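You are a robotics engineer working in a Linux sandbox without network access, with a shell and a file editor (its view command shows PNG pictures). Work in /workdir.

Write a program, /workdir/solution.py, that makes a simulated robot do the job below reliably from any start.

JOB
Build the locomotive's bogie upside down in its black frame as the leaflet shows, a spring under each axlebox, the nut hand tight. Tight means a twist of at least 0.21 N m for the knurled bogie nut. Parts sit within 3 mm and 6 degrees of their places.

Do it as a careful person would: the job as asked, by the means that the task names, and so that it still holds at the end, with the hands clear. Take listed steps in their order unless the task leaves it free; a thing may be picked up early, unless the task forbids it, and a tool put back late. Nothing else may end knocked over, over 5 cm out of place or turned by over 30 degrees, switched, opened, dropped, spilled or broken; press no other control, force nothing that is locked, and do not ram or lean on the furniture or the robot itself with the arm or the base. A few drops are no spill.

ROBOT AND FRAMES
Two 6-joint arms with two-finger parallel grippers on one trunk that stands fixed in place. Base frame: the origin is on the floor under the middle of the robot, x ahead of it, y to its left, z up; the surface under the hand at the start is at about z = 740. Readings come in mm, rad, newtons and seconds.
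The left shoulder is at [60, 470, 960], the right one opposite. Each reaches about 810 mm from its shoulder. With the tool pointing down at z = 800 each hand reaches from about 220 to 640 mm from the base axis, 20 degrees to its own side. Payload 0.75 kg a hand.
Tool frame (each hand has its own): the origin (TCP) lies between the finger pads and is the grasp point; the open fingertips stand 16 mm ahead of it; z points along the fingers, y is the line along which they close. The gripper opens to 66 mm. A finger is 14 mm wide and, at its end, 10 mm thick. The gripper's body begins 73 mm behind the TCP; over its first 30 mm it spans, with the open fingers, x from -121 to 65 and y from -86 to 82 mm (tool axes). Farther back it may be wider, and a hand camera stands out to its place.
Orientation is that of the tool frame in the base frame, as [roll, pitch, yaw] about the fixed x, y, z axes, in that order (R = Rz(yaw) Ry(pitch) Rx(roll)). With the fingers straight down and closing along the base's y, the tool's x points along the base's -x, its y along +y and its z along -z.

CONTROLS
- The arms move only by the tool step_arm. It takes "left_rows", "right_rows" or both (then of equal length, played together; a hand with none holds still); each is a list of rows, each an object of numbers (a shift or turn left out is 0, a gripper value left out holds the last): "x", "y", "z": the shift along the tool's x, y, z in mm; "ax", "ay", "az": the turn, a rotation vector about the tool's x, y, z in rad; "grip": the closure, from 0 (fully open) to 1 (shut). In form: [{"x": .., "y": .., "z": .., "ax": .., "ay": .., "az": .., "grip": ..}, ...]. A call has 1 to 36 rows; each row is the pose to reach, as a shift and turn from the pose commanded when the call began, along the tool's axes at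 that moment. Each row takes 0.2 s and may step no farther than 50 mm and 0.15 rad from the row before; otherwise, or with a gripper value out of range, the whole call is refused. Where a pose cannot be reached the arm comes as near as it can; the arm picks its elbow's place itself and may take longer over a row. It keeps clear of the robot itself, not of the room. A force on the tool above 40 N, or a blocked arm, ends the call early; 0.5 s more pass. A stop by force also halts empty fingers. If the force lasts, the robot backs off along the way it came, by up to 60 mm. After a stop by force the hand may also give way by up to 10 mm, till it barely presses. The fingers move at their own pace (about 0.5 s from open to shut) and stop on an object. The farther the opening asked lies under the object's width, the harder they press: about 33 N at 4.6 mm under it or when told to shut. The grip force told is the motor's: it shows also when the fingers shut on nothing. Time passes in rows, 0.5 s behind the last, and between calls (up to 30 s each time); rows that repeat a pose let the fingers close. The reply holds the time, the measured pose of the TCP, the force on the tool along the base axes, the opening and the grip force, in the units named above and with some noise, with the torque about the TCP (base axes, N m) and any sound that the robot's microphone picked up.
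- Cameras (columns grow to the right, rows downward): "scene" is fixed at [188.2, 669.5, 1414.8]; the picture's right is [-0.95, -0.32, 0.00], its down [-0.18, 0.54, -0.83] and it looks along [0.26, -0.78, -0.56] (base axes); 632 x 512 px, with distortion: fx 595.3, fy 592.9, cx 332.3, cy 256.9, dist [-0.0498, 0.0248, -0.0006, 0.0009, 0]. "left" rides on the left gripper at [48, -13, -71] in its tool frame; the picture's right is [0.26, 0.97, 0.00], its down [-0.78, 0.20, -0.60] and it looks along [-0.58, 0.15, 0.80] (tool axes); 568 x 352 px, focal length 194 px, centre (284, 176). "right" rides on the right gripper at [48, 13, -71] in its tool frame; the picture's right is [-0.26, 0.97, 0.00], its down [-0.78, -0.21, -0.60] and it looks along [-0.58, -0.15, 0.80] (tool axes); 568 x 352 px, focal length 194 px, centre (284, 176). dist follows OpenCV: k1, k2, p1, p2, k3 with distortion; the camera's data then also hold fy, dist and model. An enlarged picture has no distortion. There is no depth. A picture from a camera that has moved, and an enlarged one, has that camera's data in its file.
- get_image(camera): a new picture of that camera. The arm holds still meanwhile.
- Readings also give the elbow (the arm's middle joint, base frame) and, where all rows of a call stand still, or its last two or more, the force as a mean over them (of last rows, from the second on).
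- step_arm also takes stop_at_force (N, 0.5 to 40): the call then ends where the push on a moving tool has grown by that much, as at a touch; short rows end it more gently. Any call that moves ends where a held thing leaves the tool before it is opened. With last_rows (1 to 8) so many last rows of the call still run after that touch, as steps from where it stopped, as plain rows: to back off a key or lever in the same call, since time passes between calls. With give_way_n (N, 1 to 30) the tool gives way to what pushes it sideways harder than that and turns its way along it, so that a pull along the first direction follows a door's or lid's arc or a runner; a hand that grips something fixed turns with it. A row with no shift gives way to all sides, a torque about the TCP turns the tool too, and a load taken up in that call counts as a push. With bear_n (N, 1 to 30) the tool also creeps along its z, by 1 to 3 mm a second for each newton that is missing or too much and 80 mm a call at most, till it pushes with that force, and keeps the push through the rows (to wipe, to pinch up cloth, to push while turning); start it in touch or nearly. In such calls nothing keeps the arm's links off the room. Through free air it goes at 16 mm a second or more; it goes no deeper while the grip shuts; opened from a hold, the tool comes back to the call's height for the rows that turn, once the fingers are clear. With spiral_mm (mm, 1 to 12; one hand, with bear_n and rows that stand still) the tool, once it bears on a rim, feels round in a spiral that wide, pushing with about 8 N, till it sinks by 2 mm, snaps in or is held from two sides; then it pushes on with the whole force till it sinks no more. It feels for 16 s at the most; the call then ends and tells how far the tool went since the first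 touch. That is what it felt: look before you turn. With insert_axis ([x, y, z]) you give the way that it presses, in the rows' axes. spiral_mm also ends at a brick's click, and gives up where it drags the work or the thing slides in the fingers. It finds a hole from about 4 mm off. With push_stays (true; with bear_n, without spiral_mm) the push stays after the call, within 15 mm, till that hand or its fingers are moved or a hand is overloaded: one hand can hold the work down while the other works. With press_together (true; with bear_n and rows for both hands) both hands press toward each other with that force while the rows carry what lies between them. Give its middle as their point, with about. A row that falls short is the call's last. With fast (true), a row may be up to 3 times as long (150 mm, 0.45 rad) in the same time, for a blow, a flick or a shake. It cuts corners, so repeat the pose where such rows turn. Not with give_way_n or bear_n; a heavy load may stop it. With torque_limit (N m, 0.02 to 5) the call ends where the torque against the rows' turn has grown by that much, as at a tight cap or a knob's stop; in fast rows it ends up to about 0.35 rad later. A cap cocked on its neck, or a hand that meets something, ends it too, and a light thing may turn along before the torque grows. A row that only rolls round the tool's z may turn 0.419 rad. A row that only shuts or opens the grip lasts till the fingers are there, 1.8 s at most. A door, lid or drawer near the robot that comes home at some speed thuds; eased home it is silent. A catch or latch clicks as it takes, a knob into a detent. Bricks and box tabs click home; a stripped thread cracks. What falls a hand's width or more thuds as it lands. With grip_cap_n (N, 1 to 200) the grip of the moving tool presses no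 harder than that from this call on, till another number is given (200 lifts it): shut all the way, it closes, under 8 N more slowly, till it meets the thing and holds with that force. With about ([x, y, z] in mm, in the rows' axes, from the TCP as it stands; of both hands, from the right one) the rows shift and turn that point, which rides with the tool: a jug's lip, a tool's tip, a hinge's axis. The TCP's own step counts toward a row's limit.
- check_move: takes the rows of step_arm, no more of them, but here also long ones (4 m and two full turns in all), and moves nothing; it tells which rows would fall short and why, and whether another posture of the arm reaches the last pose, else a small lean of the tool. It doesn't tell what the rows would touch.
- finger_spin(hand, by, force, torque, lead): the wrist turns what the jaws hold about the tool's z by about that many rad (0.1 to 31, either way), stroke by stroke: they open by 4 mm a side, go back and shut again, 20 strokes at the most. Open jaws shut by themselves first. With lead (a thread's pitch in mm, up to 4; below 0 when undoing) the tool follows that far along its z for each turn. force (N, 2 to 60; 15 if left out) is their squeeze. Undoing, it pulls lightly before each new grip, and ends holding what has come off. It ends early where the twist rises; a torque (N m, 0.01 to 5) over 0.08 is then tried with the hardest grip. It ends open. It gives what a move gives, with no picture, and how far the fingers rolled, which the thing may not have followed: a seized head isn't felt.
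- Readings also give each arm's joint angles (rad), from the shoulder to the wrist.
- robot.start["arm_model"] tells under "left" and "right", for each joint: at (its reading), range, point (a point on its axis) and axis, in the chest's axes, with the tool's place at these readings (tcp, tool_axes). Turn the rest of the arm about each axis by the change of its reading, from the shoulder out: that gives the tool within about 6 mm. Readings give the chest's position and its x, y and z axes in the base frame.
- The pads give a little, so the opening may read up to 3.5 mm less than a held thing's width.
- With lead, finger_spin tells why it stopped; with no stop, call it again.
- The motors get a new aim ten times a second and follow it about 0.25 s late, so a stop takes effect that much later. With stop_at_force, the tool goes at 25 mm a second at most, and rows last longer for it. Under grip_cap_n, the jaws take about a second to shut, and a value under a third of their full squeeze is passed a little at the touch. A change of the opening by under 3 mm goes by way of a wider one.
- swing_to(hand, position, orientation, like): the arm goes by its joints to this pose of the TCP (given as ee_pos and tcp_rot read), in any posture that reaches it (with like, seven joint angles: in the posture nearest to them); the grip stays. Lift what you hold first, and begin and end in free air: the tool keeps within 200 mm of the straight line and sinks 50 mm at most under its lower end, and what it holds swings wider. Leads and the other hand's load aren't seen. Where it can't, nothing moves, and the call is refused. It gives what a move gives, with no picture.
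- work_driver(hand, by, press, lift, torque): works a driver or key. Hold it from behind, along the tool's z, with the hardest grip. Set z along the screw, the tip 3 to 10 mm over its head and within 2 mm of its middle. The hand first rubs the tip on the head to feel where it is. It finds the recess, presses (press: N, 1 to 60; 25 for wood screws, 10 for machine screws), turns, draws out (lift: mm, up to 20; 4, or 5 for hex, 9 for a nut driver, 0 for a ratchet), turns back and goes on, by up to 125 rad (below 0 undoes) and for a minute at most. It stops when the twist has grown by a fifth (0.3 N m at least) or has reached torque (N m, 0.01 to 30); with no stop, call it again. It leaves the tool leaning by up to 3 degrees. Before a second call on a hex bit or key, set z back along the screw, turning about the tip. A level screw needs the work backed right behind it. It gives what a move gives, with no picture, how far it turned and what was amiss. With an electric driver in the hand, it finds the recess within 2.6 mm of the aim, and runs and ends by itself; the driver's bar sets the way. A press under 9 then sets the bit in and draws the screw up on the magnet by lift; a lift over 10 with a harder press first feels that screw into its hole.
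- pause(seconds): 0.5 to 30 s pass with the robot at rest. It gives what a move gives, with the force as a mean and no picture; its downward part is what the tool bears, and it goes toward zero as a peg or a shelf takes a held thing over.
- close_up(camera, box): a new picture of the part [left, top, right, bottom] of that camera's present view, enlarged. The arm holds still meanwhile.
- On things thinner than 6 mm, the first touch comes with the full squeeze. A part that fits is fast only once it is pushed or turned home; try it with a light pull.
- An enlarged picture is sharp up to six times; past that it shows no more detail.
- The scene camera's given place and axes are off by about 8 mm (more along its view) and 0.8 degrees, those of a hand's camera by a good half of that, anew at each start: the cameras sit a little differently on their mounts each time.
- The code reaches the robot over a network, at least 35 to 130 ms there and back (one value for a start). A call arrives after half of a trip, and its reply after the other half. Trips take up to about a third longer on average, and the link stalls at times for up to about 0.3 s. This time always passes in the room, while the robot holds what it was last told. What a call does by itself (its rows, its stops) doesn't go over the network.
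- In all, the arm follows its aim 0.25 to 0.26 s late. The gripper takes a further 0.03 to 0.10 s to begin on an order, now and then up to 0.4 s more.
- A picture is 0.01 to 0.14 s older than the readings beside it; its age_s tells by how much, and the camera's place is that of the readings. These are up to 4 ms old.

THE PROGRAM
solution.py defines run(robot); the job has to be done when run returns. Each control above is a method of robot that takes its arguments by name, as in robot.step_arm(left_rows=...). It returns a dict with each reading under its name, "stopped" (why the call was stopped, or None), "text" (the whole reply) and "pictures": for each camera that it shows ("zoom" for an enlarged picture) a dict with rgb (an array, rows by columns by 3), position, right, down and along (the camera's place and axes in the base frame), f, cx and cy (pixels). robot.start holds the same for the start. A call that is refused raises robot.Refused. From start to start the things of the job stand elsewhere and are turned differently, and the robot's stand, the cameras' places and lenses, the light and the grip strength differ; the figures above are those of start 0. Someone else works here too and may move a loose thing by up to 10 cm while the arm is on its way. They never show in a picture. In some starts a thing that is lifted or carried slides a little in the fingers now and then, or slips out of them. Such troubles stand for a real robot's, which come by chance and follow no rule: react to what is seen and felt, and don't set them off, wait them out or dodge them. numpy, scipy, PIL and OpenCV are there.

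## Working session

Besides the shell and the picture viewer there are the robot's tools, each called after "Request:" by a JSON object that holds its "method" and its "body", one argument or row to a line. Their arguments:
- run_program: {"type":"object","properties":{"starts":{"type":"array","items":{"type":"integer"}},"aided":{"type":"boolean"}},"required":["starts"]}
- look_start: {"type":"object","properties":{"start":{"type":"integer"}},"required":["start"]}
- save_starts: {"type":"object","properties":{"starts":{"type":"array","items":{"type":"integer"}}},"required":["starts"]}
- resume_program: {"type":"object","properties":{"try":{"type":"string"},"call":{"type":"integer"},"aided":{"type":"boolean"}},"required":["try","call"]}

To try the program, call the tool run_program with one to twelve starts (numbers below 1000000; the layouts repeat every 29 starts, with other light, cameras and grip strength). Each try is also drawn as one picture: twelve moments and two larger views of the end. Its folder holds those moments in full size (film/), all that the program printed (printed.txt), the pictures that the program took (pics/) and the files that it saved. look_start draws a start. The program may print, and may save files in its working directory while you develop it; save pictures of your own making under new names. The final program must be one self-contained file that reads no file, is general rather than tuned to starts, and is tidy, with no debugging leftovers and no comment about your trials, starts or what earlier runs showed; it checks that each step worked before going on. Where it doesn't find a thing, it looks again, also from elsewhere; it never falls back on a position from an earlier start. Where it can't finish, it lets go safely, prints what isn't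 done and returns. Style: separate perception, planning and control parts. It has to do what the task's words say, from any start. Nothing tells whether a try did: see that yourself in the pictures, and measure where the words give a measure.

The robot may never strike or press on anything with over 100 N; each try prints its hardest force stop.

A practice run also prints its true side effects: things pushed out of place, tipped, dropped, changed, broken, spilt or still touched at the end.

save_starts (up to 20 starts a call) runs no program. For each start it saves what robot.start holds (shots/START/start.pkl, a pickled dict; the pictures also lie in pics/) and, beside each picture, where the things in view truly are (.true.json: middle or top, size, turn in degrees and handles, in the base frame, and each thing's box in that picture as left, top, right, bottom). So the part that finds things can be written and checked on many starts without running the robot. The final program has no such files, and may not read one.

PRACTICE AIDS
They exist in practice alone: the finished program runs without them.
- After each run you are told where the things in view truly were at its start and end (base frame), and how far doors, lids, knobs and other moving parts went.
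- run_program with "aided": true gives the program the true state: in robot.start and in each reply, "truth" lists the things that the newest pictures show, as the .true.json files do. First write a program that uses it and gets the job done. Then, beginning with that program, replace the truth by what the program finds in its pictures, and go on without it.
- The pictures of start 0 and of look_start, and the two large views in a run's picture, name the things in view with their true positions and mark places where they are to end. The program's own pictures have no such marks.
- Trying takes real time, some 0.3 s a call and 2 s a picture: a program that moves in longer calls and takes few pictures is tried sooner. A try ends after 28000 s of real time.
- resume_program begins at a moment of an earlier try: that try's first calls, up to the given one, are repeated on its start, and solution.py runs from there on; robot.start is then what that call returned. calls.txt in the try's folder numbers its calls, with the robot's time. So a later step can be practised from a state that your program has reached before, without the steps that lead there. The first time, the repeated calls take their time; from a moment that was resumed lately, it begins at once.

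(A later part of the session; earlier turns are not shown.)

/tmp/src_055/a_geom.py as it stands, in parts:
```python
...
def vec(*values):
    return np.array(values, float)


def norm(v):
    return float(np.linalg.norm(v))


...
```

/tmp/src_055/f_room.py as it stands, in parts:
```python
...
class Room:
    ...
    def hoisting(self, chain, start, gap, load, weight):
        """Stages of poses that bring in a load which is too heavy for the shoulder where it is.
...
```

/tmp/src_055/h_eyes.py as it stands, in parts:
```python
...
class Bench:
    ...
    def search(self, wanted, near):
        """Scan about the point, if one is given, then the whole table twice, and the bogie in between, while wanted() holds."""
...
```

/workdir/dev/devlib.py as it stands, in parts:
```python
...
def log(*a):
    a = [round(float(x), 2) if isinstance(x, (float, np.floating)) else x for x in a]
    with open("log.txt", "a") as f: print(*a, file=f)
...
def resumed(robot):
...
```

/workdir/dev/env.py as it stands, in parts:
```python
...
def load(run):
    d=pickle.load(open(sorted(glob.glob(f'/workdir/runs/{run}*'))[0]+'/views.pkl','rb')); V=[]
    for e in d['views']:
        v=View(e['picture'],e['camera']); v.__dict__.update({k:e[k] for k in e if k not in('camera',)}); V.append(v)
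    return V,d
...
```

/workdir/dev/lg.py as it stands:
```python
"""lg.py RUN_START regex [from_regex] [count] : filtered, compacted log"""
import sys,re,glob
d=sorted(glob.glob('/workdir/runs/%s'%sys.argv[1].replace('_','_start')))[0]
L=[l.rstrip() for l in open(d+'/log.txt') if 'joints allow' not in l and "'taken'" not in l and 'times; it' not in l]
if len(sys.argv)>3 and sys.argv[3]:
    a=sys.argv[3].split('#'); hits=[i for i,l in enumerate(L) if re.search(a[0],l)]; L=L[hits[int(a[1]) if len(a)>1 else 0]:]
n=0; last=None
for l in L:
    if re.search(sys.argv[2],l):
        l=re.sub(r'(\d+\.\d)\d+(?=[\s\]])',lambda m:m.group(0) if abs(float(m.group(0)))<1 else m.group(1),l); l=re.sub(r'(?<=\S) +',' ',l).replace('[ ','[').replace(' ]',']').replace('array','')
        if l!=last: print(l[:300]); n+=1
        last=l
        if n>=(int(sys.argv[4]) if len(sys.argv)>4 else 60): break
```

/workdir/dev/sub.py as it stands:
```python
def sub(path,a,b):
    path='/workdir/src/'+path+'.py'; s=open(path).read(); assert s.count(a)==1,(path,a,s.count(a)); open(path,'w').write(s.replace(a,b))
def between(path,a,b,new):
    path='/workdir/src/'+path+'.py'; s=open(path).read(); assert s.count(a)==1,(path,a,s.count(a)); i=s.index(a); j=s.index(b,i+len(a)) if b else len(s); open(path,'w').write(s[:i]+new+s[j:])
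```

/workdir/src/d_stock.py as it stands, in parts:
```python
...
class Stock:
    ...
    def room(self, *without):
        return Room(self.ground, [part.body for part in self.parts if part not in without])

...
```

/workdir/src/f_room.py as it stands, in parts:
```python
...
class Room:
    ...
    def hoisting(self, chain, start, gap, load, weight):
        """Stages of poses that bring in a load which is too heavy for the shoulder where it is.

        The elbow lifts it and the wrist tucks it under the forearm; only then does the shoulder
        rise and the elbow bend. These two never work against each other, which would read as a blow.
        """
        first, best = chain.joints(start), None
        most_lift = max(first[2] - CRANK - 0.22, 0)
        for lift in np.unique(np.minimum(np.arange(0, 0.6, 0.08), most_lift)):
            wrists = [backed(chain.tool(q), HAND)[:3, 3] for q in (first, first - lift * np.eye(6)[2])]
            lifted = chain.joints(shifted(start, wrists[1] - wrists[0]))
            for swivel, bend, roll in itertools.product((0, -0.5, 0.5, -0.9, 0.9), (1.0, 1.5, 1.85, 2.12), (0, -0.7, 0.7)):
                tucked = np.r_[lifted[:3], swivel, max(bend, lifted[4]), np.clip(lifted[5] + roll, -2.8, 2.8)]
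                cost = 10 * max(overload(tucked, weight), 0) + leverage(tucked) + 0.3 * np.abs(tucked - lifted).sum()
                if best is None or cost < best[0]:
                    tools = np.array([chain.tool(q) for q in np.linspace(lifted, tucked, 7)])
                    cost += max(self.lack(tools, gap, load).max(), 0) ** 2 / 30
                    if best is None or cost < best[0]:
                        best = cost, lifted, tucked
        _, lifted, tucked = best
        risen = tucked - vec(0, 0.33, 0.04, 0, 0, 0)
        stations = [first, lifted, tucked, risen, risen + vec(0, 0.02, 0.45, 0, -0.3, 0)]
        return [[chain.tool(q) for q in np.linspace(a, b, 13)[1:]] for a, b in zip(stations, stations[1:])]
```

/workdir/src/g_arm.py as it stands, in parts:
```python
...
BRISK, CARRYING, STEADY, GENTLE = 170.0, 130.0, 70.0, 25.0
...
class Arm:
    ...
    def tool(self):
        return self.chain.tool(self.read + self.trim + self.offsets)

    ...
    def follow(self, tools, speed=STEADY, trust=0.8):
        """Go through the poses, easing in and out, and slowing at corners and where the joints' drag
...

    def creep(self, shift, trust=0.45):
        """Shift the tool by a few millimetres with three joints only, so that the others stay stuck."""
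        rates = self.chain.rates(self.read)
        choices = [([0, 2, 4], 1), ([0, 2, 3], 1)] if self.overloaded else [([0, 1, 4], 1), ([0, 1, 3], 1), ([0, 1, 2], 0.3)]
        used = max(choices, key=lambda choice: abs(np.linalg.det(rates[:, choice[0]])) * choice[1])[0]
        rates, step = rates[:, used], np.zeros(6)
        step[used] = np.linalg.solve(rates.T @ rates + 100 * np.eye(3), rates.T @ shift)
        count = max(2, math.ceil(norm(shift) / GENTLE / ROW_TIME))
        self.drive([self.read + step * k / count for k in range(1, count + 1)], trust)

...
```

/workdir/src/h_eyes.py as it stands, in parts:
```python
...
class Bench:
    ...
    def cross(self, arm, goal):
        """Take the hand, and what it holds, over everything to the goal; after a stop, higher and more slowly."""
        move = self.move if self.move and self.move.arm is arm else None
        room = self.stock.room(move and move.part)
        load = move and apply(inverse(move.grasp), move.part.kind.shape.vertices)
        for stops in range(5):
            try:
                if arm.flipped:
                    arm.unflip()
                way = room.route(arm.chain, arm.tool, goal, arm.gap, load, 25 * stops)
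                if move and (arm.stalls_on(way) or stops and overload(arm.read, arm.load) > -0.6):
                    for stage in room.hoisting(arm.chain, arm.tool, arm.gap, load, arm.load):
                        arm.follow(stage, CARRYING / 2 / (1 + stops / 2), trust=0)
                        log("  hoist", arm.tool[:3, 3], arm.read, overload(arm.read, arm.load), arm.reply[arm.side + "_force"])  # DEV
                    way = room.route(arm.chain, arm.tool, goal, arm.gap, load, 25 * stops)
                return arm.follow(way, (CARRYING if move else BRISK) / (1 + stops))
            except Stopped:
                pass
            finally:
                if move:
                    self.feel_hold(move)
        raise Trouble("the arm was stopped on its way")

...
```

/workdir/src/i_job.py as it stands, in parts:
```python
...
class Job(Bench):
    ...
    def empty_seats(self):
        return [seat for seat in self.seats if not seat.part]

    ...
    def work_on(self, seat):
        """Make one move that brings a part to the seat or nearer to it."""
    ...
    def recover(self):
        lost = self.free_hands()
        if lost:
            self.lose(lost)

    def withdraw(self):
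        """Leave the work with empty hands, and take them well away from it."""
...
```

```bash
cd /workdir && cat > /tmp/hs.py <<'E'
import re,glob,pickle,numpy as np
np.set_printoptions(precision=2,suppress=True,linewidth=200)
rows=[]
for d in sorted(glob.glob('runs/05[345]_*')):
    L=open(d+'/log.txt').read().split('\n')
    lag={}
    f=open(d+'/lags.pks','rb')
    while True:
        try: x=pickle.load(f)
        except EOFError: break
        lag[x[1]]=x
    i=0
    while i<len(L):
        if L[i].startswith('    heave'):
            j=i+1
            while j<len(L) and (L[j].startswith('    heave') or L[j].startswith('      rows') or L[j].startswith('  !!')): j+=1
            if j<len(L) and L[j].startswith('  hoist'):
                call=int(L[j-1].split()[1]); x=lag.get(call); p=lag.get(max(k for k in lag if k<call))
                stop='STOP' in ' '.join(L[j+1:j+3]); pre='STOP' in ' '.join(L[i:j])
                ov=float(re.search(r'\] (-?[\d.]+) \[',L[j]).group(1))
                rows.append((ov,d[5:],p[2][1:3],x[2][1:3],((x[3]-x[2])*1000)[1:3].round(),round(np.linalg.norm(x[9])),'TUCKSTOP' if stop else '', 'LIFTSTOP' if pre else '', x[6]))
            i=j
        else: i+=1
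for r in sorted(rows,key=lambda r:r[0])[-42:]: print(*r)
print(len(rows))
E
python3 /tmp/hs.py
```

```text
0.34 054_start22 [1.18 0.68] [1.19 0.6 ] [-58.  20.] 27   2.2
0.79 054_start23 [0.83 1.16] [0.83 1.  ] [-46.   6.] 12   4.2
0.84 054_start23 [0.85 1.13] [0.84 0.98] [-52.   7.] 13   4.2
0.84 055_start57 [0.83 1.19] [0.82 1.03] [-32. -16.] 12   4.2
0.85 055_start55 [0.89 1.04] [0.89 0.87] [-32.  -3.] 14   4.2
0.87 055_start54 [0.88 1.06] [0.87 0.9 ] [-36.  -4.] 11   4.2
0.88 053_start15 [0.86 1.15] [0.85 1.  ] [-40. -19.] 11   4.2
0.94 055_start49 [0.84 1.14] [0.83 0.97] [-27. -12.] 12   4.2
1.02 053_start19 [0.92 0.96] [0.92 0.8 ] [-37.  -9.] 11   4.2
1.03 053_start14 [0.89 1.07] [0.89 0.91] [-35. -16.] 13   4.2
1.04 053_start16 [0.88 1.09] [0.87 0.85] [-28.  -8.] 14   4.2
1.07 055_start53 [0.85 1.15] [0.84 0.83] [-27.  -3.] 16   4.2
1.09 053_start15 [0.9  0.99] [0.9  0.82] [-38. -19.] 11   4.2
1.09 055_start51 [0.88 1.1 ] [0.89 0.85] [-52.   9.] 13   4.2
1.14 053_start16 [0.87 1.11] [0.85 0.85] [-25.   5.] 14   4.2
1.19 054_start22 [0.95 0.95] [0.95 0.79] [-59.   8.] 13   4.2
1.36 053_start15 [0.86 1.24] [0.87 0.91] [-52.   8.] 11   4.2
1.39 055_start56 [0.94 0.97] [0.92 0.72] [-33.   9.] 14   4.2
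1.42 055_start51 [0.95 0.96] [0.94 0.7 ] [-34.   4.] 15   4.2
1.47 055_start54 [0.89 1.11] [0.88 0.78] [-32.   4.] 17   4.2
1.54 053_start18 [0.89 1.14] [0.88 0.73] [-23.  -4.] 17   4.2
1.71 055_start56 [0.94 1.05] [0.93 0.73] [-35. -11.] 9   4.2
1.75 053_start15 [0.97 0.99] [0.97 0.76] [-51.  -0.] 13   4.2
1.94 054_start22 [1.15 0.72] [1.15 0.56] [-37.  -4.] 19   4.2
1.95 053_start19 [0.97 1.09] [0.96 0.77] [-29.  -8.] 14   4.2
1.96 055_start56 [1.03 0.97] [1.02 0.73] [-36.  -7.] 9   4.2
1.97 055_start50 [1.   1.04] [1.   0.73] [-47. -21.] 18   4.2
1.98 055_start46 [1.05 0.88] [1.06 0.62] [-57.  18.] 12 TUCKSTOP  4.2
2.01 055_start53 [1.01 1.  ] [1.03 0.67] [-58.   9.] 12 TUCKSTOP  4.2
2.04 055_start55 [1.01 1.  ] [1.03 0.66] [-70.  17.] 17 TUCKSTOP  4.2
2.06 055_start51 [1.08 0.79] [1.13 0.51] [-22. -23.] 9 TUCKSTOP LIFTSTOP 4.2
2.28 055_start57 [1.05 0.92] [1.04 0.66] [-22.  11.] 10   4.2
2.29 055_start49 [1.05 0.93] [1.02 0.6 ] [-10.  -6.] 30   4.2
2.31 053_start14 [1.05 0.92] [1.06 0.59] [-51.   4.] 11 TUCKSTOP  4.2
2.32 055_start51 [1.09 0.89] [1.14 0.54] [-99.  33.] 33 TUCKSTOP  4.2
35
```

```bash
cd /workdir && ls runs/055_start51/*.pk runs/055_start55/*.pk runs/055_start53/*.pk | tr '\n' ' '; python3 dev/lg.py 055_55 'PLAN wheel|hoist|STOP' 'PLAN wheel' 30 | cut -c1-200; cat dev/build.py
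```

```text
runs/055_start51/job_0076.pk runs/055_start51/job_0106.pk runs/055_start51/job_0134.pk runs/055_start51/job_0189.pk runs/055_start51/job_0245.pk runs/055_start51/job_0290.pk runs/055_start51/job_0325.pk runs/055_start51/job_0390.pk runs/055_start51/job_0446.pk runs/055_start51/job_0524.pk runs/055_start51/job_0568trouble.pk runs/055_start51/job_0569trouble.pk runs/055_start51/job_0570trouble.pk runs/055_start51/job_0770hunt.pk runs/055_start51/job_1201hunt.pk runs/055_start51/job_1499hunt.pk runs/055_start53/job_0084.pk runs/055_start53/job_0119.pk runs/055_start53/job_0176.pk runs/055_start53/job_0231.pk runs/055_start53/job_0290.pk runs/055_start53/job_0361.pk runs/055_start53/job_0393.pk runs/055_start53/job_0431.pk runs/055_start53/job_0484.pk runs/055_start53/job_0532.pk runs/055_start53/job_0618.pk runs/055_start53/job_0656.pk runs/055_start53/job_0689.pk runs/055_start53/job_0717nut.pk runs/055_start55/job_0076.pk runs/055_start55/job_0108.pk runs/055_start55/job_0160.pk runs/055_start55/job_0209.pk runs/055_start55/job_0283.pk runs/055_start55/job_0315.pk runs/055_start55/job_0360.pk runs/055_start55/job_0389.pk runs/055_start55/job_0449.pk runs/055_start55/job_0494.pk runs/055_start55/job_0561.pk runs/055_start55/job_0601.pk runs/055_start55/job_0635.pk runs/055_start55/job_0668nut.pk PLAN wheel set right seat [506.8 65.5 791.4] [404.0 -312.6 788.8] cost 3.7 lean [46.8 14.7] 13.0 27.0 33.0 [0. -0. 6.] t 776.0 cpu 122.7
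  hoist [522.4 82.7 889.7] [0.78 1.0 0.66 0.51 0.81 0.55] 2.0 [7.3, 6.9, -14.3]
      rows 467 right 28 STOP [504.7 73.8 875.6] 12.9
  hoist [505.0 73.8 875.2] [0.78 1.0 0.67 0.5 0.91 0.48] 1.8 [5.3, 5.4, -1.1]
  hoist [299.4 -42.2 932.6] [0.78 1.0 0.66 0.92 2.1 -0.22] 0.19 [-5.5, -5.2, -3.8]
  hoist [289.5 -55.8 1093.3] [0.78 0.69 0.65 0.91 2.1 -0.24] -0.84 [3.3, 4.7, -10.5]
  hoist [279.5 -37.0 969.1] [0.78 0.71 1.0 0.91 1.8 -0.23] -0.72 [2.6, 2.1, -0.3]
PLAN wheel set left table [532.2 286.5 778.8] [368. 32. 789.] cost 0.93 lean [15. 15.] 13.0 27.0 33.0 [0. -0. 6.] t 727.6 cpu 129.0
PLAN wheel set right seat [368.6 33.3 789.] [519.6 -345.6 789.1] cost 1.6 lean [16.7 8.0] 13.0 27.0 33.0 [0. -0. 6.] t 866.8 cpu 130.0
  hoist [371.5 46.5 850.2] [1.1 0.89 0.87 -0.23 1.2 -0.22] 0.85 [3.9, 6.1, -11.6]
  hoist [275.7 -47.2 868.7] [1.1 0.88 0.87 0. 1.9 -0.22] -0.12 [6.5, 12.2, -6.6]
  hoist [280.0 -37.7 1033.8] [1.1 0.55 0.85 0.01 1.8 -0.22] -1.0 [1.4, 2.0, -10.8]
  hoist [262.2 -69.0 894.7] [1.1 0.59 1.2 0. 1.6 -0.21] -1.2 [1.0, 1.9, 0.3]
      rows 736 right 21 STOP [461.4 -330.6 823.4] 26.8
  stroke STOP True 0.18 -0.93 [0.08, -0.11, -0.12] 26.8
      rows 750 right 36 STOP [462.7 -331.2 823.4] 26.6
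  stroke STOP True 0.38 -1.8 [0.11, -0.1, -0.17] 26.6
      rows 756 right 21 STOP [462.4 -330.3 823.3] 26.6
  stroke STOP True 0.26 -2.4 [0.19, -0.15, -0.03] 26.6
"""python3 dev/build.py [final | EXPERIMENT.py]"""
import glob,sys,re
arg=sys.argv[1] if len(sys.argv)>1 else None
text=''.join(open(f).read()+'\n' for f in sorted(glob.glob('/workdir/src/*.py')))
if arg=='final':
    text=''.join(l for l in text.splitlines(True) if not l.rstrip().endswith('# DEV'))
    text=re.sub(r'\n{4,}','\n\n\n',text).rstrip()+'\n'
else:
    text=text.replace('job = Job(robot)','job = resumed(robot)')
    text+=open('/workdir/dev/devlib.py').read()
    for arg in sys.argv[1:]:
        if arg.endswith('.pk'): text=text.replace('RESUME = None  #R','RESUME = %r'%glob.glob('/workdir/runs/'+arg.replace('_','_start',1))[0])
        else: text+='\n'+open(arg).read()
compile(text,'solution.py','exec')
open('/workdir/solution.py','w').write(text); print(len(text.splitlines()),'lines')
```

```bash
cd /workdir && cat src/f_task.py
```

```text
# ======================================================================================
# Planning: how to take a part, and where to put it
# ======================================================================================

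def contacts(a, b, across=(0 * EX,)):
    return np.vstack([np.linspace(a, b, 11) + shift for shift in across])


def holds_of(kind):
    """The ways to pinch the kind: middle, closing axis, width, where the pads touch it (from the
    middle), the share of that to be covered, the depths in the hand to try, and a cost."""
    end_ring = circle(1.0, 12)
    if kind is SPRING:
        return [(0 * EZ, EY, 11.7, contacts(-6.5 * EZ, 6.5 * EZ), 0.6, (10, 11.5, 13, 14, 15), 0),
                (0 * EZ, EZ, 14.0, 5 * end_ring, 0.6, (10, 12, 14), 0.3)]
    if kind is AXLEBOX:
        upright = (-10 * EZ, 10 * EZ)
        return [(0 * EZ, EY, 18.6, contacts(*upright, (-5 * EX, 0 * EX, 5 * EX)), 0.5, (8, 11, 14, 17, 20), 0),
                (0 * EZ, EX, 30.0, contacts(*upright, (-8 * EY, 8 * EY)), 0.25, (7, 10, 13, 16, 19), 0.3)] + [
                (0 * EZ, side * EZ, 22.0, contacts(-8 * EY, 8 * EY, (-7 * EX, 7 * EX)), 0.3, (9, 12), 1.5) for side in (1, -1)]
    if kind is WASHER:
        return [(0 * EZ, EY, 22.6, contacts(-1.5 * EZ, 1.5 * EZ), 0.9, (11, 12.3, 13.6, 14.6), 0)]
    if kind is NUT:
        return [(3 * EZ, EY, 27.8, contacts(-5.5 * EZ, 5.5 * EZ), 0.85, (5, 8, 10, 12, 14), 0)] + [
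            (0 * EZ, side * EZ, 18.0, 7 * end_ring, 0.5, (6, 9, 12), 0.3) for side in (1, -1)]
    if kind is WHEEL_SET:
        return [(z * EZ, EY, 13.0, contacts(-4 * EZ, 4 * EZ), 0.6, (6,), 0.06 * abs(z)) for z in (0, 7)] + [
            (vec(31, 0, 47.5), side * EZ, 11.0, contacts(-4 * EX, 4 * EX), 0.6, (2,), 3.0) for side in (1, -1)]
    if kind is KEEP_PLATE:
        return [(y * EY, EX, 44.0, contacts(-3.5 * EZ, 3.5 * EZ), 0.9, (8, 10.5, 13), 0.04 * abs(y)) for y in (0, 8, -8)] + [
            (vec(x, 30, -2.3), side * EY, 12.0, contacts(-4 * EX, 4 * EX), 0.6, (9, 12, 14.5), 1 + 0.02 * abs(x))
            for x in (-45, -35, 35, 45) for side in (1, -1)]
    if kind is FRAME:
        return [(vec(x, 30, 42), side * EY, 11.8, contacts(-4 * EZ, 4 * EZ), 0.6, (4,), 0.01 * abs(x))
                for x in (-38, -25, 25, 38) for side in (1, -1)]
    return [(vec(x, y, 13), closing, 7.0, contacts(-2 * EZ, 2 * EZ), 0.4, (14.2,), 0.01 * abs(y))
            for x, y in PEGS for closing in circle(1.0, 12)]


@functools.lru_cache(maxsize=None)
def grasps_of(kind):
    """All grasps of the kind: the tool's poses in the part's axes, the widths and the costs."""
    tools, widths, costs = [], [], []
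    for middle, closing, width, touched, wanted, depths, cost in holds_of(kind):
        first = unit(np.cross(closing, EX if abs(closing[0]) < 0.5 else EY))
        for angle in np.radians(np.arange(0, 360, 7.5)):
            along = turn(angle * closing) @ first
            axes = np.c_[np.cross(closing, along), closing, along]
            for aside, depth in itertools.product((0, 2.5, -2.5, 4.5, -4.5, 6.5, -6.5) if kind in SMALL else (0,), depths):
                x, _, z = (touched @ axes + (aside, 0, depth)).T
                covered = np.clip(np.minimum(7 - np.abs(x), TIP - z) / 4, 0, 1).mean() / wanted
                if covered > 0.2:
                    tools.append(pose(middle - axes @ (aside, 0, depth), axes))
                    widths.append(width)
                    costs.append(cost + 0.06 * abs(aside) + 0.01 * depth + 3 * max(0.0, 1 - covered) ** 2)
    tools = (kind.twins[:, None] @ np.array(tools)).reshape(-1, 4, 4)
    distinct = np.unique(tools[:, :3].reshape(-1, 12).round(2) + 0.0, axis=0, return_index=True)[1]
    return tools[distinct], np.take(widths, distinct, mode="wrap"), np.take(costs, distinct, mode="wrap")


def lies_lengthwise(kind, place):
    """Whether it is a small part that, as it lies, has to be met from a certain side."""
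    return kind in SMALL and kind.rests[kind.rest_of(place)[0]][1] > 0


def skewed_grasps(kind, place):
    """Grasps that meet the lying part askew. They will do to bring it nearer, but not to turn or fit it."""
    grasps, widths, costs = grasps_of(kind)
    up, skews = kind.rest_of(place)[1], np.radians((-30, -20, -10, 10, 20, 30))
    level = np.abs(grasps[:, :3, 1] @ up) < 0.3
    return (np.concatenate([pose(rotation=turn(skew * up)) @ grasps[level] for skew in skews]),
            np.concatenate([widths[level] + kind.shape.radius * abs(skew) for skew in skews]),
            np.concatenate([costs[level] + 1 + 4 * abs(skew) for skew in skews]))


def squared(kind, place):
    """The same pose, a round part being spun so that its y axis lies level."""
    if len(kind.twins) == len(TWOFOLD):
        return place
    axis = place[:3, 2]
    level = unit(np.cross(axis, EZ if abs(axis[2]) < 0.999 else EX))
    return pose(place[:3, 3], np.c_[np.cross(level, axis), level, axis])


def aligned(kind, place, like):
    """The same pose, as the twin that is turned least from the other pose."""
    twins = place @ kind.twins
    place = twins[np.einsum("nij,ij->n", twins[:, :3, :3], like[:3, :3]).argmax()]
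    if len(kind.twins) == len(TWOFOLD):
        return place
    return pose(place[:3, 3], swing(like[:3, 2], place[:3, 2]) @ like[:3, :3])


def stances(kind, rest):
    """The part's orientations in that rest, but for turns about the vertical."""
    turned = pose(rotation=kind.lying(kind.rests[rest][0], 0)) @ kind.twins
    return turned[np.unique(turned[:, 2, :3].round(3) + 0.0, axis=0, return_index=True)[1]]


@functools.lru_cache(maxsize=None)
def underside(kind, rest):
    """Points on the part's lower side, as it lies in that rest on the origin."""
    place = stances(kind, rest)[0]
    box = apply(place, kind.shape.box_corners)
    axes = [np.linspace(a, b, 2 + int((b - a) / step)) for a, b, step in zip(box.min(0), box.max(0), (8, 8, 3))]
    points = np.stack(np.meshgrid(*axes), -1).reshape(-1, 3)
    points = points[kind.shape.distance(apply(inverse(place), points)) < 2.5]
    return points[np.unique(points[:, :2], axis=0, return_index=True)[1]] - box[:, 2].min() * EZ


def lean_of(tools):
    return np.arccos(np.clip(-tools[..., 2, 2], -1, 1))


def posture_cost(chain, tools, weight=0.0):
    """Prefers an upright hand clear of the robot's body, joints clear of their limits and an elbow that is well bent."""
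    q = chain.joints(tools)
    slack = np.minimum(q - JOINT_LOW, JOINT_HIGH - q).min(-1)
    wrist, off_platform = tools[..., :2, 3] - HAND * tools[..., :2, 2], platform_gap(tools)
    possible = (slack > 0.02) & (np.linalg.norm(wrist, axis=-1) > 235) & (wrist[..., 0] > 190) & (off_platform > 6)
    cost = 1.5 * lean_of(tools) ** 2 + 3 * np.maximum(0.15 - slack, 0) + 0.02 * np.abs(q[..., 5]) + 0.15 * q[..., 3] ** 2
    cost += 0.1 * np.maximum(26 - off_platform, 0)
    cost += (0.4 + 0.1 * weight) * (np.maximum(false_force(q, weight) - 23, 0) / 6) ** 2
    excess = overload(q, weight) + 0.1
    return np.where(possible, cost + (excess > 0) * (0.8 + 0.5 * excess), np.inf)


def crowding(clearance, least):
    cost = 6 / np.maximum(clearance, 1.0) ** 2 - 6 / FAR ** 2 + 6 * np.maximum(1 - clearance, 0)
    return np.where(clearance > least, cost, np.inf)


def cheapest(costs, count):
    """The indices of the lowest finite costs."""
    order = np.argpartition(costs, min(count, len(costs) - 1))[:count]
    return order[np.isfinite(costs[order])]


def sorts_of(poses, millimetres):
    """One pose of each sort, as indices, and the sort of each pose; within a sort, they are so near to each other."""
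    keys = np.c_[poses[:, :3, :3].reshape(-1, 9) * 10, poses[:, :3, 3] / millimetres].round() + 0.0
    _, typical, sort = np.unique(keys, True, True, axis=0)
    return typical, sort.ravel()


class Seat:
    """A place in the frame: a part's pose there, and how far above it the part first meets the frame
    (clear), has to be in line (entry), would slide home by itself (guided) and is to be let go (drop)."""

    def __init__(self, kind, position, clear, entry, guided, drop=0.0):
        self.kind, self.position = kind, vec(*position)
        self.clear, self.entry, self.guided, self.drop = clear, entry, guided, drop
        self.yaws = {WHEEL_SET: (90, 270), WASHER: range(0, 360, 45), NUT: range(0, 360, 45)}.get(kind, (0, 180))
        self.pose = pose(position, kind.lying(kind.rests[0][0], rad(self.yaws[0])))
        self.part, self.attempts = None, 0


def seats_in_order():
    return ([Seat(SPRING, (x, y, 21), 38, 7, 3.1) for x, y in SLOTS] + [Seat(AXLEBOX, (x, y, 39), 24, 24, 13) for x, y in SLOTS]
            + [Seat(WHEEL_SET, (x, 0, 41.3), 50, 16.3, 11.6, 8.5) for x in (60, -60)]
            + [Seat(KEEP_PLATE, (0, 0, 56), 31, 26, 3.1), Seat(WASHER, (0, 0, 62), 18, 18, 10, 4.5), Seat(NUT, (0, 0, 73), 14, 14, 10.1, 7)])


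class Move:
    """One pick and place: the tool's pose in the part's axes, and the part's pose where it is let go."""

    def __init__(self, arm, part, start, grasp, width, openings, goal, seat, cost):
        self.arm, self.part, self.start, self.grasp, self.width = arm, part, start, grasp, width
        self.opening, self.release = openings
        self.goal, self.seat, self.cost = goal, seat, cost
        self.askew = False

    @property
    def pick(self):
        return self.start @ self.grasp

    def is_held(self):
        return self.width - 4.5 - 0.55 * self.askew * self.part.kind.shape.radius < self.arm.gap < self.width + 2.5


APPROACH, MOST_LEAN = 18.0, rad(53)


def hover_over(kind, tools):
    return raised(backed(tools, APPROACH), 24 if kind in SMALL else 50)


class Planner:
    """Chooses arm, grasp and placing for the parts, with a stop on the way where one move won't do."""

    STOP_COST, GOOD_COST, POOR_COST = 1.2, 2.2, 9.2
    ROOM_TO_TAKE, ROOM_TO_LEAVE = -0.3, 1.0
    DRAGS, MOST_DRAG = np.vstack([circle(15, 12), circle(29, 12)]), 33.0

    def __init__(self, stock, left, right):
        self.stock, self.left, self.right = stock, left, right
        self.mishaps, self.dragged = [], {FRAME: 0 * EX, PARTS_BOARD: 0 * EX}

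    def pose_cost(self, arm, tools, kind):
        """The cost of the postures, and of being like those in which something went wrong."""
        costs = posture_cost(arm.chain, tools, kind.weight)
        for failed in self.mishaps:
            alike = (tools[..., :3, :3] * failed[:3, :3]).sum((-1, -2)) > 2.9
            costs += 2.5 * alike * (np.linalg.norm(tools[..., :3, 3] - failed[:3, 3], axis=-1) < 30)
        return costs

    def placing_cost(self, arm, tools, kind, seat):
        """The same, but a seat needs a shoulder that can still lift its load."""
        strain = np.maximum(overload(arm.chain.joints(tools), kind.weight) + 0.1, 0) if seat else 0
        return self.pose_cost(arm, tools, kind) + 8 * strain

    def picks(self, arm, kind, start, others, askew):
        """The grasps that the arm reaches above the ground and whose pads are free, with their widths and first costs."""
        grasps, widths, costs = skewed_grasps(kind, start) if askew else grasps_of(kind)
        keep = grasps[:, :3, 2] @ start[2, :3] < -math.cos(MOST_LEAN)
        keep[keep] = others.clearance(start @ grasps[keep], widths[keep] + 4.6, PAD_CORNERS) > self.ROOM_TO_TAKE
        grasps, widths, costs = grasps[keep], widths[keep], costs[keep]
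        height = others.height(start @ grasps, widths + 8)
        costs = costs + self.pose_cost(arm, start @ grasps, kind) + 0.2 * np.maximum(3 - height, 0)
        keep = np.isfinite(costs) & (height > 0.4)
        return grasps[keep], widths[keep], costs[keep]

    def taking(self, arm, kind, tools, widths, room, others):
        """The cost of what stands near each pick, and the opening that leaves most room."""
        openings = np.minimum(widths[:, None] + 2 * vec(7, 4, 2.3), OPENING)
        clear = np.array([room.clearance(tools, gaps, FINGER_SKIN) for gaps in openings.T])
        opening = openings[np.arange(len(tools)), (clear + 0.05 * openings.T * (clear > 1.0)).argmax(0)]
        clear, hover = clear.max(0), hover_over(kind, tools)
        good = np.flatnonzero(clear > self.ROOM_TO_TAKE)
        if len(good):
            way = [(room, tools, opening, BODY_SKIN), (room, backed(tools, APPROACH / 2), opening, FINGER_SKIN),
                   (room, backed(tools, APPROACH), opening, slice(None)), (others, raised(tools, 12), widths, FINGER_SKIN)]
            clear[good] = np.min([clear[good]] + [space.clearance(poses[good], gaps[good], skin) for space, poses, gaps, skin in way], 0)
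        reached = arm.chain.slack(np.array([hover, raised(tools, 25)])).min(0) > -0.08
        return np.where(reached, crowding(clear, self.ROOM_TO_TAKE), np.inf), opening

    def leaving(self, arm, kind, tools, widths, room, rise):
        """The cost of what stands near each placing, and the opening to let go with."""
        openings = np.minimum(widths[:, None] + 2 * (vec(10, 4.5) if kind is WHEEL_SET else vec(4.5, 2.5)), OPENING)
        clear = np.array([room.clearance(tools, gaps, FINGER_SKIN) for gaps in openings.T])
        choice = (clear[0] < np.minimum(clear[1], 3.0)).astype(int)
        clear = clear[choice, np.arange(len(tools))]
        good = np.flatnonzero(clear > self.ROOM_TO_LEAVE)
        if len(good):
            clear[good] = np.minimum(clear[good], room.clearance(tools[good], widths[good]))
        reached = arm.chain.slack(raised(tools, rise)) > 0
        return np.where(reached, crowding(clear, self.ROOM_TO_LEAVE) + 0.3 * choice, np.inf), openings[np.arange(len(tools)), choice]

    def settings(self, kind, grasps, widths, ways, rest, seat):
        """The ways to set the grasped part down about the origin: the grasp's index, the part's pose, a cost."""
        index, way = np.nonzero(lean_of(ways @ grasps[:, None]) < MOST_LEAN + rad(20))
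        places, costs = ways[way], np.zeros(len(index))
        if not len(index):
            return index, places, costs
        if kind.rests[rest][1] == 0:
            closing = (places @ grasps[index])[:, :2, 1]
            places[:, :3, :3] = Rotation.from_euler("z", np.arctan2(*closing.T)[:, None]).as_matrix() @ places[:, :3, :3]
        tools = places @ grasps[index]
        if seat:
            keep, costs = lean_of(tools) < rad(40), 2 * lean_of(tools) ** 2
            if kind is NUT:
                aside = np.linalg.norm(tools[:, :2, 3], axis=1)
                keep, costs = (lean_of(tools) < rad(7)) & (aside < 4), 4 * aside
            return index[keep], raised(places[keep], seat.drop), costs[keep]
        steep = np.flatnonzero((lean_of(tools) > rad(25)) & (np.abs(tools[:, 2, 1]) < 0.05) & (kind in SMALL))
        hinges = unit(np.cross(tools[steep, :3, 2], -EZ))
        for tilt in (rad(10), rad(20)) if len(steep) else ():
            tipped = places[steep]
            tipped[:, :3, :3] = Rotation.from_rotvec(tilt * hinges).as_matrix() @ tipped[:, :3, :3]
            index, places = np.r_[index, index[steep]], np.concatenate([places, tipped])
< truncated lines 272-336 >
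...spots = part.kind, self.stock.room(part, *ignoring), GRID[4::8, 4::8].reshape(-1, 2)
        reach = {a: np.linalg.norm(spots - a.chain.shoulder[:2], axis=1) for a in (arm, self.right)}
        costs = (np.maximum(reach[self.right] - 555, 0) / 50) ** 2
        costs = (np.minimum(costs, 5) if len(away_from) else costs) + (np.maximum(reach[arm] - 570, 0) / 90) ** 2
        costs += np.linalg.norm(spots - part.middle[:2], axis=1) / 500 + 30 / (at(room.ground.room, spots) + 1)
        costs += np.maximum(330 - np.minimum(np.linalg.norm(spots, axis=1), reach[arm]), 0) / 40
        costs += 5 * np.maximum(1 - np.linalg.norm(spots - self.stock.frame.middle[:2], axis=1) / (150 + kind.shape.radius), 0)
        for point in away_from:
            costs += 8 * (np.linalg.norm(spots - point[:2], axis=1) < 70 + kind.shape.radius)
        usable = (costs < 12) & (room.ground.beyond_board(spots) < 340)
        spots, costs = np.c_[spots[usable], room.ground.level(spots[usable])], costs[usable]
        turns, under = np.array([rot_z(rad(yaw)) for yaw in range(0, 360, 15)]), underside(kind, rest)
        feet, rest_of_it = (spots[:, None, None] + under[which] @ turns.transpose(0, 2, 1) for which in (under[:, 2] < 12, under[:, 2] >= 12))
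        free = at(room.free, feet).min(2) * (room.ground.level(feet) == spots[:, None, None, 2]).all(2)
        free *= (rest_of_it[..., 2] + 6 > np.maximum(at(room.skyline, rest_of_it), at(room.ground.canopy, rest_of_it) + FAR)).all(2)
        costs = costs[:, None] + np.where(free > 7, 12 / np.maximum(free, 1), np.inf)
        sites, site_costs = [], []
        while len(sites) < 110 and np.isfinite(costs).any():
            best = costs.min(1).argmin()
            for yaw in np.flatnonzero(np.isfinite(costs[best])):
                sites.append(pose(spots[best], turns[yaw]))
                site_costs.append(costs[best, yaw])
            costs[np.linalg.norm(spots - spots[best], axis=1) < 45] = np.inf
        return np.array(sites), np.array(site_costs)

    def onto_table(self, part, start, rest, away_from=(), ignoring=(), askew=False):
        """For each arm that can, its best move of the part to a free place, where it is to lie in that rest."""
        for arm in (self.right, self.left):
            if norm(start[:2, 3] - arm.chain.shoulder[:2]) < 790:
                sites = self.free_sites(arm, part, rest, away_from, ignoring)
                move = self.best_move(arm, part, start, rest, *sites, ignoring=ignoring, askew=askew)
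                if move:
                    yield move

    def plan(self, part, seat, start=None, stops=2, ignoring=()):
        """The first move of the cheapest way into the seat with so many stops at most, and that way's cost."""
        start = part.pose if start is None else start
        best = self.into_frame(part, start, seat, ignoring=ignoring)
        best, cost = (best, best.cost) if best else (None, np.inf)
        lies = part.kind.rest_of(start)[0]
        ways = [(0, 0, False, self.GOOD_COST)] * (stops > 0)
        if stops > 1:
            ways += [(rest, 1, False, self.POOR_COST) for rest in {lies, 1 if lies else 0}]
            ways += [(lies, 1, True, self.POOR_COST)] * lies_lengthwise(part.kind, start)
        for rest, more_stops, askew, good_enough in ways:
            for move in self.onto_table(part, start, rest, ignoring=ignoring, askew=askew) if cost > good_enough else ():
                if move.cost + self.STOP_COST < cost:
                    onward = self.plan(part, seat, levelled(part.kind, move.goal), more_stops, ignoring)[1]
                    if move.cost + self.STOP_COST + onward < cost:
                        best, cost = move, move.cost + self.STOP_COST + onward
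        return best, cost

    def clearing(self, part, away_from):
        """The cheapest move of the part, as it lies, away from the points, or None.

        The right arm is preferred, since the places that both arms reach are few.
        """
        rest = part.kind.rest_of(part.pose)[0]
        moves = list(self.onto_table(part, part.pose, rest, away_from))
        if lies_lengthwise(part.kind, part.pose) and all(move.cost > self.POOR_COST / 2 for move in moves):
            moves += self.onto_table(part, part.pose, rest, away_from, askew=True)
        return min(moves, key=lambda move: move.cost + 3 * (move.arm is self.left), default=None)

    def gripping(self, part, askew=False):
        """A cheap way to take hold of the part, as a move that leads nowhere, or None."""
        kind, start, others, moves = part.kind, squared(part.kind, part.pose), self.stock.room(part), []
        room = others if kind is PARTS_BOARD else others.with_body(kind.shape, start)
        for arm in (self.right, self.left):
            if norm((part.middle - arm.chain.shoulder)[:2]) < 790:
                grasps, widths, costs = self.picks(arm, kind, start, others, askew)
                tried = np.argsort(costs)[np.unique(np.geomspace(1, len(costs), 200).astype(int)) - 1] if len(costs) else []
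                if len(tried):
                    more, openings = self.taking(arm, kind, start @ grasps[tried], widths[tried], room, others)
                    best = (costs[tried] + more).argmin()
                    moves.append(Move(arm, part, start, grasps[tried[best]], widths[tried[best]], (openings[best],) * 2,
                                      None, None, costs[tried[best]] + more[best]))
        return min((move for move in moves if np.isfinite(move.cost)), key=lambda move: move.cost, default=None)

    def difficulty(self, part, kind=FRAME, shift=0 * EX):
        """The cost of taking hold of the part in any way, supposing that no other loose part were
        there, and that the frame or the board lay elsewhere by the shift."""
        supposed, stock = copy.copy(self), Stock(copy.copy(self.stock.ground))
        stock.parts = [copy.copy(other) for other in self.stock.parts if other not in self.stock.loose()] + [copy.copy(part)]
        stock.relocate(kind, shifted(stock.frame.pose if kind is FRAME else stock.ground.board, shift))
        supposed.stock, supposed.mishaps = stock, [] if shift.any() else self.mishaps
        moves = [supposed.gripping(stock.parts[-1], askew) for askew in {False, lies_lengthwise(part.kind, part.pose)}]
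        return min((move.cost for move in moves if move), default=np.inf)

    def drags(self, thing):
        """The shifts that leave the frame or the board near its first place, each with the parts that are in its way."""
        stock, ground, is_board = self.stock, self.stock.ground, thing.kind is PARTS_BOARD
        standing = [part for part in stock.parts if part is not thing and not (ground.beyond_board(part.middle) < 0 if is_board else part.seat)]
        wheeled = any(part.kind is WHEEL_SET for part in stock.riders())
        half = BOARD_HALF if is_board else BOGIE_HALF if wheeled else FRAME.shape.high[:2]
        rim = skin_of((*-half, 6), (*half, 7), 5)
        rim = apply(thing.pose, rim[(np.abs(rim[:, :2]) > half - 1).any(1)])

        def gap(part, shift):
            if part.kind in SMALL and stock.in_frame(part):
                return thing.kind.shape.distance(apply(inverse(thing.pose) @ part.pose, part.kind.shape.vertices) - shift @ thing.pose[:3, :3]).min()
            return part.kind.shape.distance(apply(inverse(part.pose), rim + shift)).min()

        for shift in self.DRAGS:
            met = [part for part in standing if min(gap(part, shift * k / 5) for k in range(1, 6)) < min(gap(part, 0 * EX) - 0.5, 3)]
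            clear = is_board or ground.beyond_board(rim + shift).min() > min(ground.beyond_board(rim).min() - 0.5, 3)
            clear = clear and at(ground.open, rim + shift).sum() >= at(ground.open, rim).sum() and stock.frame not in met
            if clear and norm(self.dragged[thing.kind] + shift) < self.MOST_DRAG:
                yield shift, met

    def dragging(self, part):
        """A short drag of the frame or the board that makes the part much easier to take, or a move that
        clears the way for it; or None."""
        stock, best, in_the_way = self.stock, None, []
        things = [Part(PARTS_BOARD, Fit(stock.ground.board, 1.0, 0))]
        if stock.ground.beyond_board(part.middle) > 0:
            things = [thing for thing in [stock.frame] + things if stock.ground.float_of(*part.body) < 3
                      and thing.kind.shape.distance(apply(inverse(thing.pose), part.middle[None]))[0] < 45]
        wanted = min(self.difficulty(part) - 3, self.POOR_COST + 2) if things else 0
        for thing in things if wanted > 1.5 else ():
            start, move = thing.pose, self.gripping(thing)
            for shift, met in sorted(self.drags(thing), key=lambda drag: len(drag[1])) if move else ():
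                cost = 0.7 * len(met) + norm(shift) / 60
                if cost + 0.5 < wanted and part not in met and move.arm.chain.slack(shifted(move.pick, shift)) > 0:
                    cost += self.difficulty(part, thing.kind, shift)
                    log("  drag?", thing.kind.name, shift, len(met), cost)  # DEV
                    if cost < wanted:
                        best, wanted, in_the_way, move.goal = move, cost, met, shifted(start, shift)
        return next(filter(None, (self.clearing(other, [other.middle]) for other in in_the_way)), None) if in_the_way else best

    def unblocking(self, part, seat, worth):
        """A move that takes away a thing which keeps the part from a way cheaper than worth, or None."""
        near = [other for other in self.stock.loose() if other is not part]
        wanted, cost = self.plan(part, seat, ignoring=near) if near else (None, np.inf)
        if not cost < worth:
            return None
        gap = {other: min(norm(other.middle - place[:3, 3]) for place in (wanted.start, wanted.goal)) for other in near}
        near = sorted((other for other in near if gap[other] < 240), key=lambda other: gap[other] - other.kind.shape.radius)
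        for other in near[::-1]:
            rest = [thing for thing in near if thing is not other]
            move, its_cost = self.plan(part, seat, ignoring=rest)
            if its_cost < cost + 2:
                near, wanted = rest, move
        taking, leaving = ([backed(tool, distance)[:3, 3] for distance in (0, 120)] for tool in (wanted.pick, wanted.goal @ wanted.grasp))
        moves = (self.clearing(other, taking + (leaving if for_good else [other.middle])) for for_good in (True, False) for other in near)
        return next(filter(None, moves), None)

    def making_room(self, seat):
        """A move that takes away a part astray in the frame, or one that the wheels would shut in; or None."""
        frame = self.stock.frame
        for part in self.stock.loose():
            points = np.abs(apply(inverse(frame.pose) @ part.pose, part.kind.shape.vertices)[:, :2])
            under_wheels = seat.kind is WHEEL_SET and (points - BOGIE_HALF).max(1).min() < (20 if part.kind in SMALL else 4)
            astray = self.stock.in_frame(part)
            move = self.clearing(part, [frame.middle]) if under_wheels or astray else None
            if (under_wheels or astray) and (not move or move.cost > self.POOR_COST):
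                move = self.dragging(part) or move
            if astray and not move:
                move = self.undoing(part)
            if move:
                return move
        return None

    def undoing(self, part):
        """A move that takes off the topmost of the fitted parts which shut in this one, or None."""
        if any(other.kind in LARGE and self.stock.in_frame(other) for other in self.stock.loose()):
            return None
        for kind, reach in ((WASHER, 200), (KEEP_PLATE, 200), (WHEEL_SET, 90), (AXLEBOX, 30)):
            covers = [other for other in self.stock.of(kind) if other.seat and norm((other.middle - part.middle)[:2]) < reach]
            if covers:
                return self.clearing(min(covers, key=lambda other: norm(other.middle - part.middle)), [self.stock.frame.middle])
        return None

    def next_move(self, seat):
        """The move that best furthers the filling of the seat, or None."""
        move, ways = self.making_room(seat), []
        if move:
            return move
        parts = [part for part in self.stock.loose() if part.kind is seat.kind]
        for part in sorted(parts, key=lambda part: norm(part.middle - self.right.chain.shoulder) + 100 * part.misses):
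            move, cost = self.plan(part, seat)
            if cost < self.POOR_COST:
                return move
            ways.append((cost, part, move))
        ways.sort(key=lambda way: way[0])
        moves = itertools.chain((self.unblocking(part, seat, cost - 5) for cost, part, _ in ways),
                                (self.dragging(part) for _, part, _ in ways), (move for _, _, move in ways))
        return next(filter(None, moves), None)

    def pressing(self, part):
        """The pose of the shut right hand with its tips on the middle of a wheel set's axle, or None."""
        arm, top = self.right, part.middle + 6.5 * EZ
        tools = np.array([backed(pose(top, pointing(rad(yaw), rad(lean), arm.chain.bearing(top))), TIP)
                          for yaw in range(0, 360, 15) for lean in (0, 10, 20, 30)])
        clear = self.stock.room().clearance(raised(tools, 8), np.zeros(len(tools)))
        costs = posture_cost(arm.chain, tools) + posture_cost(arm.chain, raised(tools, 35)) + crowding(clear, 1.0)
        costs += np.abs(tools[:, :3, 1] @ part.pose[:3, 2])
        return tools[costs.argmin()] if np.isfinite(costs.min()) else None

    def adapt(self, move):
        """Keep the move's grasp for the part as now seen; tells whether that is still a good one."""
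        part = move.part
        start = aligned(part.kind, part.pose, move.start)
        change, move.start = difference(start, move.start), start
        if norm(change[:3]) > 25 or norm(change[3:]) > rad(25):
            return False
        others = self.stock.room(part)
        room, pick, widths = others.with_body(part.kind.shape, start), move.pick[None], vec(move.width)
        cost, opening = self.taking(move.arm, part.kind, pick, widths, room, others)
        move.opening, height = opening[0], room.height(pick, opening)[0]
        log("  adapt", change * np.r_[1, 1, 1, 57, 57, 57], cost, height)  # DEV
        return cost[0] < max(6.0, move.cost + 2) and height > -0.5 and move.arm.chain.slack(move.pick) > 0

    def setting_aside(self, held):
        """A move that puts what the hand holds on a free place, or else back where it lay."""
        part = held.part
        for rest in range(len(part.kind.rests)):
            move = self.best_move(held.arm, part, held.start, rest, *self.free_sites(held.arm, part, rest), held=held)
            if move:
                return move
        held.goal, held.release, held.seat = held.start, held.opening, None
        return held
```

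```bash
cd /workdir && python3 - <<'E'
exec(open('dev/sub.py').read())
sub('f_room','''        """Stages of poses that bring in a load which is too heavy for the shoulder where it is.
''','''        """The joints' turns, stage by stage, that bring in a load which is too heavy for the shoulder where it is.
''')
sub('f_room','''        risen = tucked - vec(0, 0.33, 0.04, 0, 0, 0)
        stations = [first, lifted, tucked, risen, risen + vec(0, 0.02, 0.45, 0, -0.3, 0)]
        return [[chain.tool(q) for q in np.linspace(a, b, 13)[1:]] for a, b in zip(stations, stations[1:])]''',
'''        return lifted - first, tucked - lifted, vec(0, -0.33, -0.04, 0, 0, 0), vec(0, 0.02, 0.45, 0, -0.3, 0)''')
sub('h_eyes','''                    for stage in room.hoisting(arm.chain, arm.tool, arm.gap, load, arm.load):
                        arm.follow(stage, CARRYING / 2 / (1 + stops / 2), trust=0)''','''                    for turns in room.hoisting(arm.chain, arm.tool, arm.gap, load, arm.load):
                        arm.turn_joints(turns, CARRYING / 2 / (1 + stops / 2))''')
sub('g_arm','''    def creep(self, shift, trust=0.45):''','''    def turn_joints(self, turns, speed):
        """Turn each joint by so much from where it stands."""
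        start = self.read + self.trim + self.offsets
        self.follow([self.chain.tool(q) for q in np.linspace(start, start + turns, 13)[1:]], speed, trust=0)

    def creep(self, shift, trust=0.45):''')
E
cat > dev/x_hoist.py <<'E'
def run(robot):
    job = resumed(robot)
    seat = job.empty_seats()[0]
    for _ in range(5):
        if seat.part: break
        try: job.work_on(seat)
        except Trouble as t:
            log("TROUBLE", t); job.recover()
    job.withdraw()
E
python3 dev/build.py 055_51/job_0524.pk dev/x_hoist.py
```

```text
3488 lines
```

Request:
{"method": "resume_program", "body": {
  "try": "055_start51",
  "call": 524
}}

```text
start 51: the program ran to its end; ended at 1014 s after 103 calls; force stops 0; side effects: none; picture: runs/061_start51/film.png
truly, at the start (base frame, mm): bogie frame middle [540.0, -313.0, 779.0], turned 9.0 degrees; bogie spring middle [413.0, 38.0, 757.0], turned -47.0 degrees; bronze axlebox middle [445.0, -180.0, 761.0], turned 158.0 degrees; bogie spring middle [428.0, -13.0, 757.0], turned 91.0 degrees; bronze axlebox middle [377.0, 111.0, 749.0], turned 124.0 degrees; bogie spring middle [382.0, -59.0, 747.0], turned -168.0 degrees; bronze axlebox middle [528.0, 35.0, 761.0], turned 115.0 degrees; bogie spring middle [443.0, 109.0, 757.0], turned 31.0 degrees; bronze axlebox middle [380.0, -9.0, 751.0], turned -32.0 degrees; wheel set middle [608.0, 145.0, 784.0], turned -170.0 degrees; wheel set middle [623.0, -3.0, 789.0], turned 88.0 degrees; keep plate middle [575.0, -100.0, 764.0], turned 0.0 degrees; thick washer middle [437.0, -95.0, 760.0], turned -90.0 degrees; bogie parts board middle [537.0, -5.0, 766.0], turned -90.0 degrees; whistle disc middle [559.0, 293.0, 758.0], turned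 -90.0 degrees; copper washer middle [563.0, 350.0, 759.0], turned -90.0 degrees
truly, at the end (base frame, mm): bogie frame middle [539.0, -313.0, 779.0], turned 10.0 degrees; bogie spring middle [475.0, -294.0, 761.0], turned -125.0 degrees; bronze axlebox middle [593.0, -274.0, 779.0], turned -170.0 degrees; bronze axlebox middle [475.0, -294.0, 779.0], turned 10.0 degrees; bronze axlebox middle [486.0, -327.0, 749.0], turned 64.0 degrees; bogie spring middle [485.0, -354.0, 761.0], turned 11.0 degrees; bronze axlebox middle [603.0, -333.0, 779.0], turned 10.0 degrees; wheel set middle [598.0, -299.0, 789.0], turned 15.0 degrees; wheel set middle [482.0, -324.0, 782.0], turned -171.0 degrees; keep plate middle [556.0, -109.0, 764.0], turned 4.0 degrees; thick washer middle [418.0, -112.0, 760.0], turned -87.0 degrees; knurled bogie nut middle [556.0, -415.0, 749.0], turned -6.0 degrees; pivot pin middle [560.0, 480.0, 761.0], turned -90.0 degrees; green t-shirt middle [557.0, -659.0, 773.0]; whistle parts board middle [599.0, 465.0, 753.0], turned -90.0 degrees; whistle disc middle [559.0, 293.0, 758.0], turned -90.0 degrees
```

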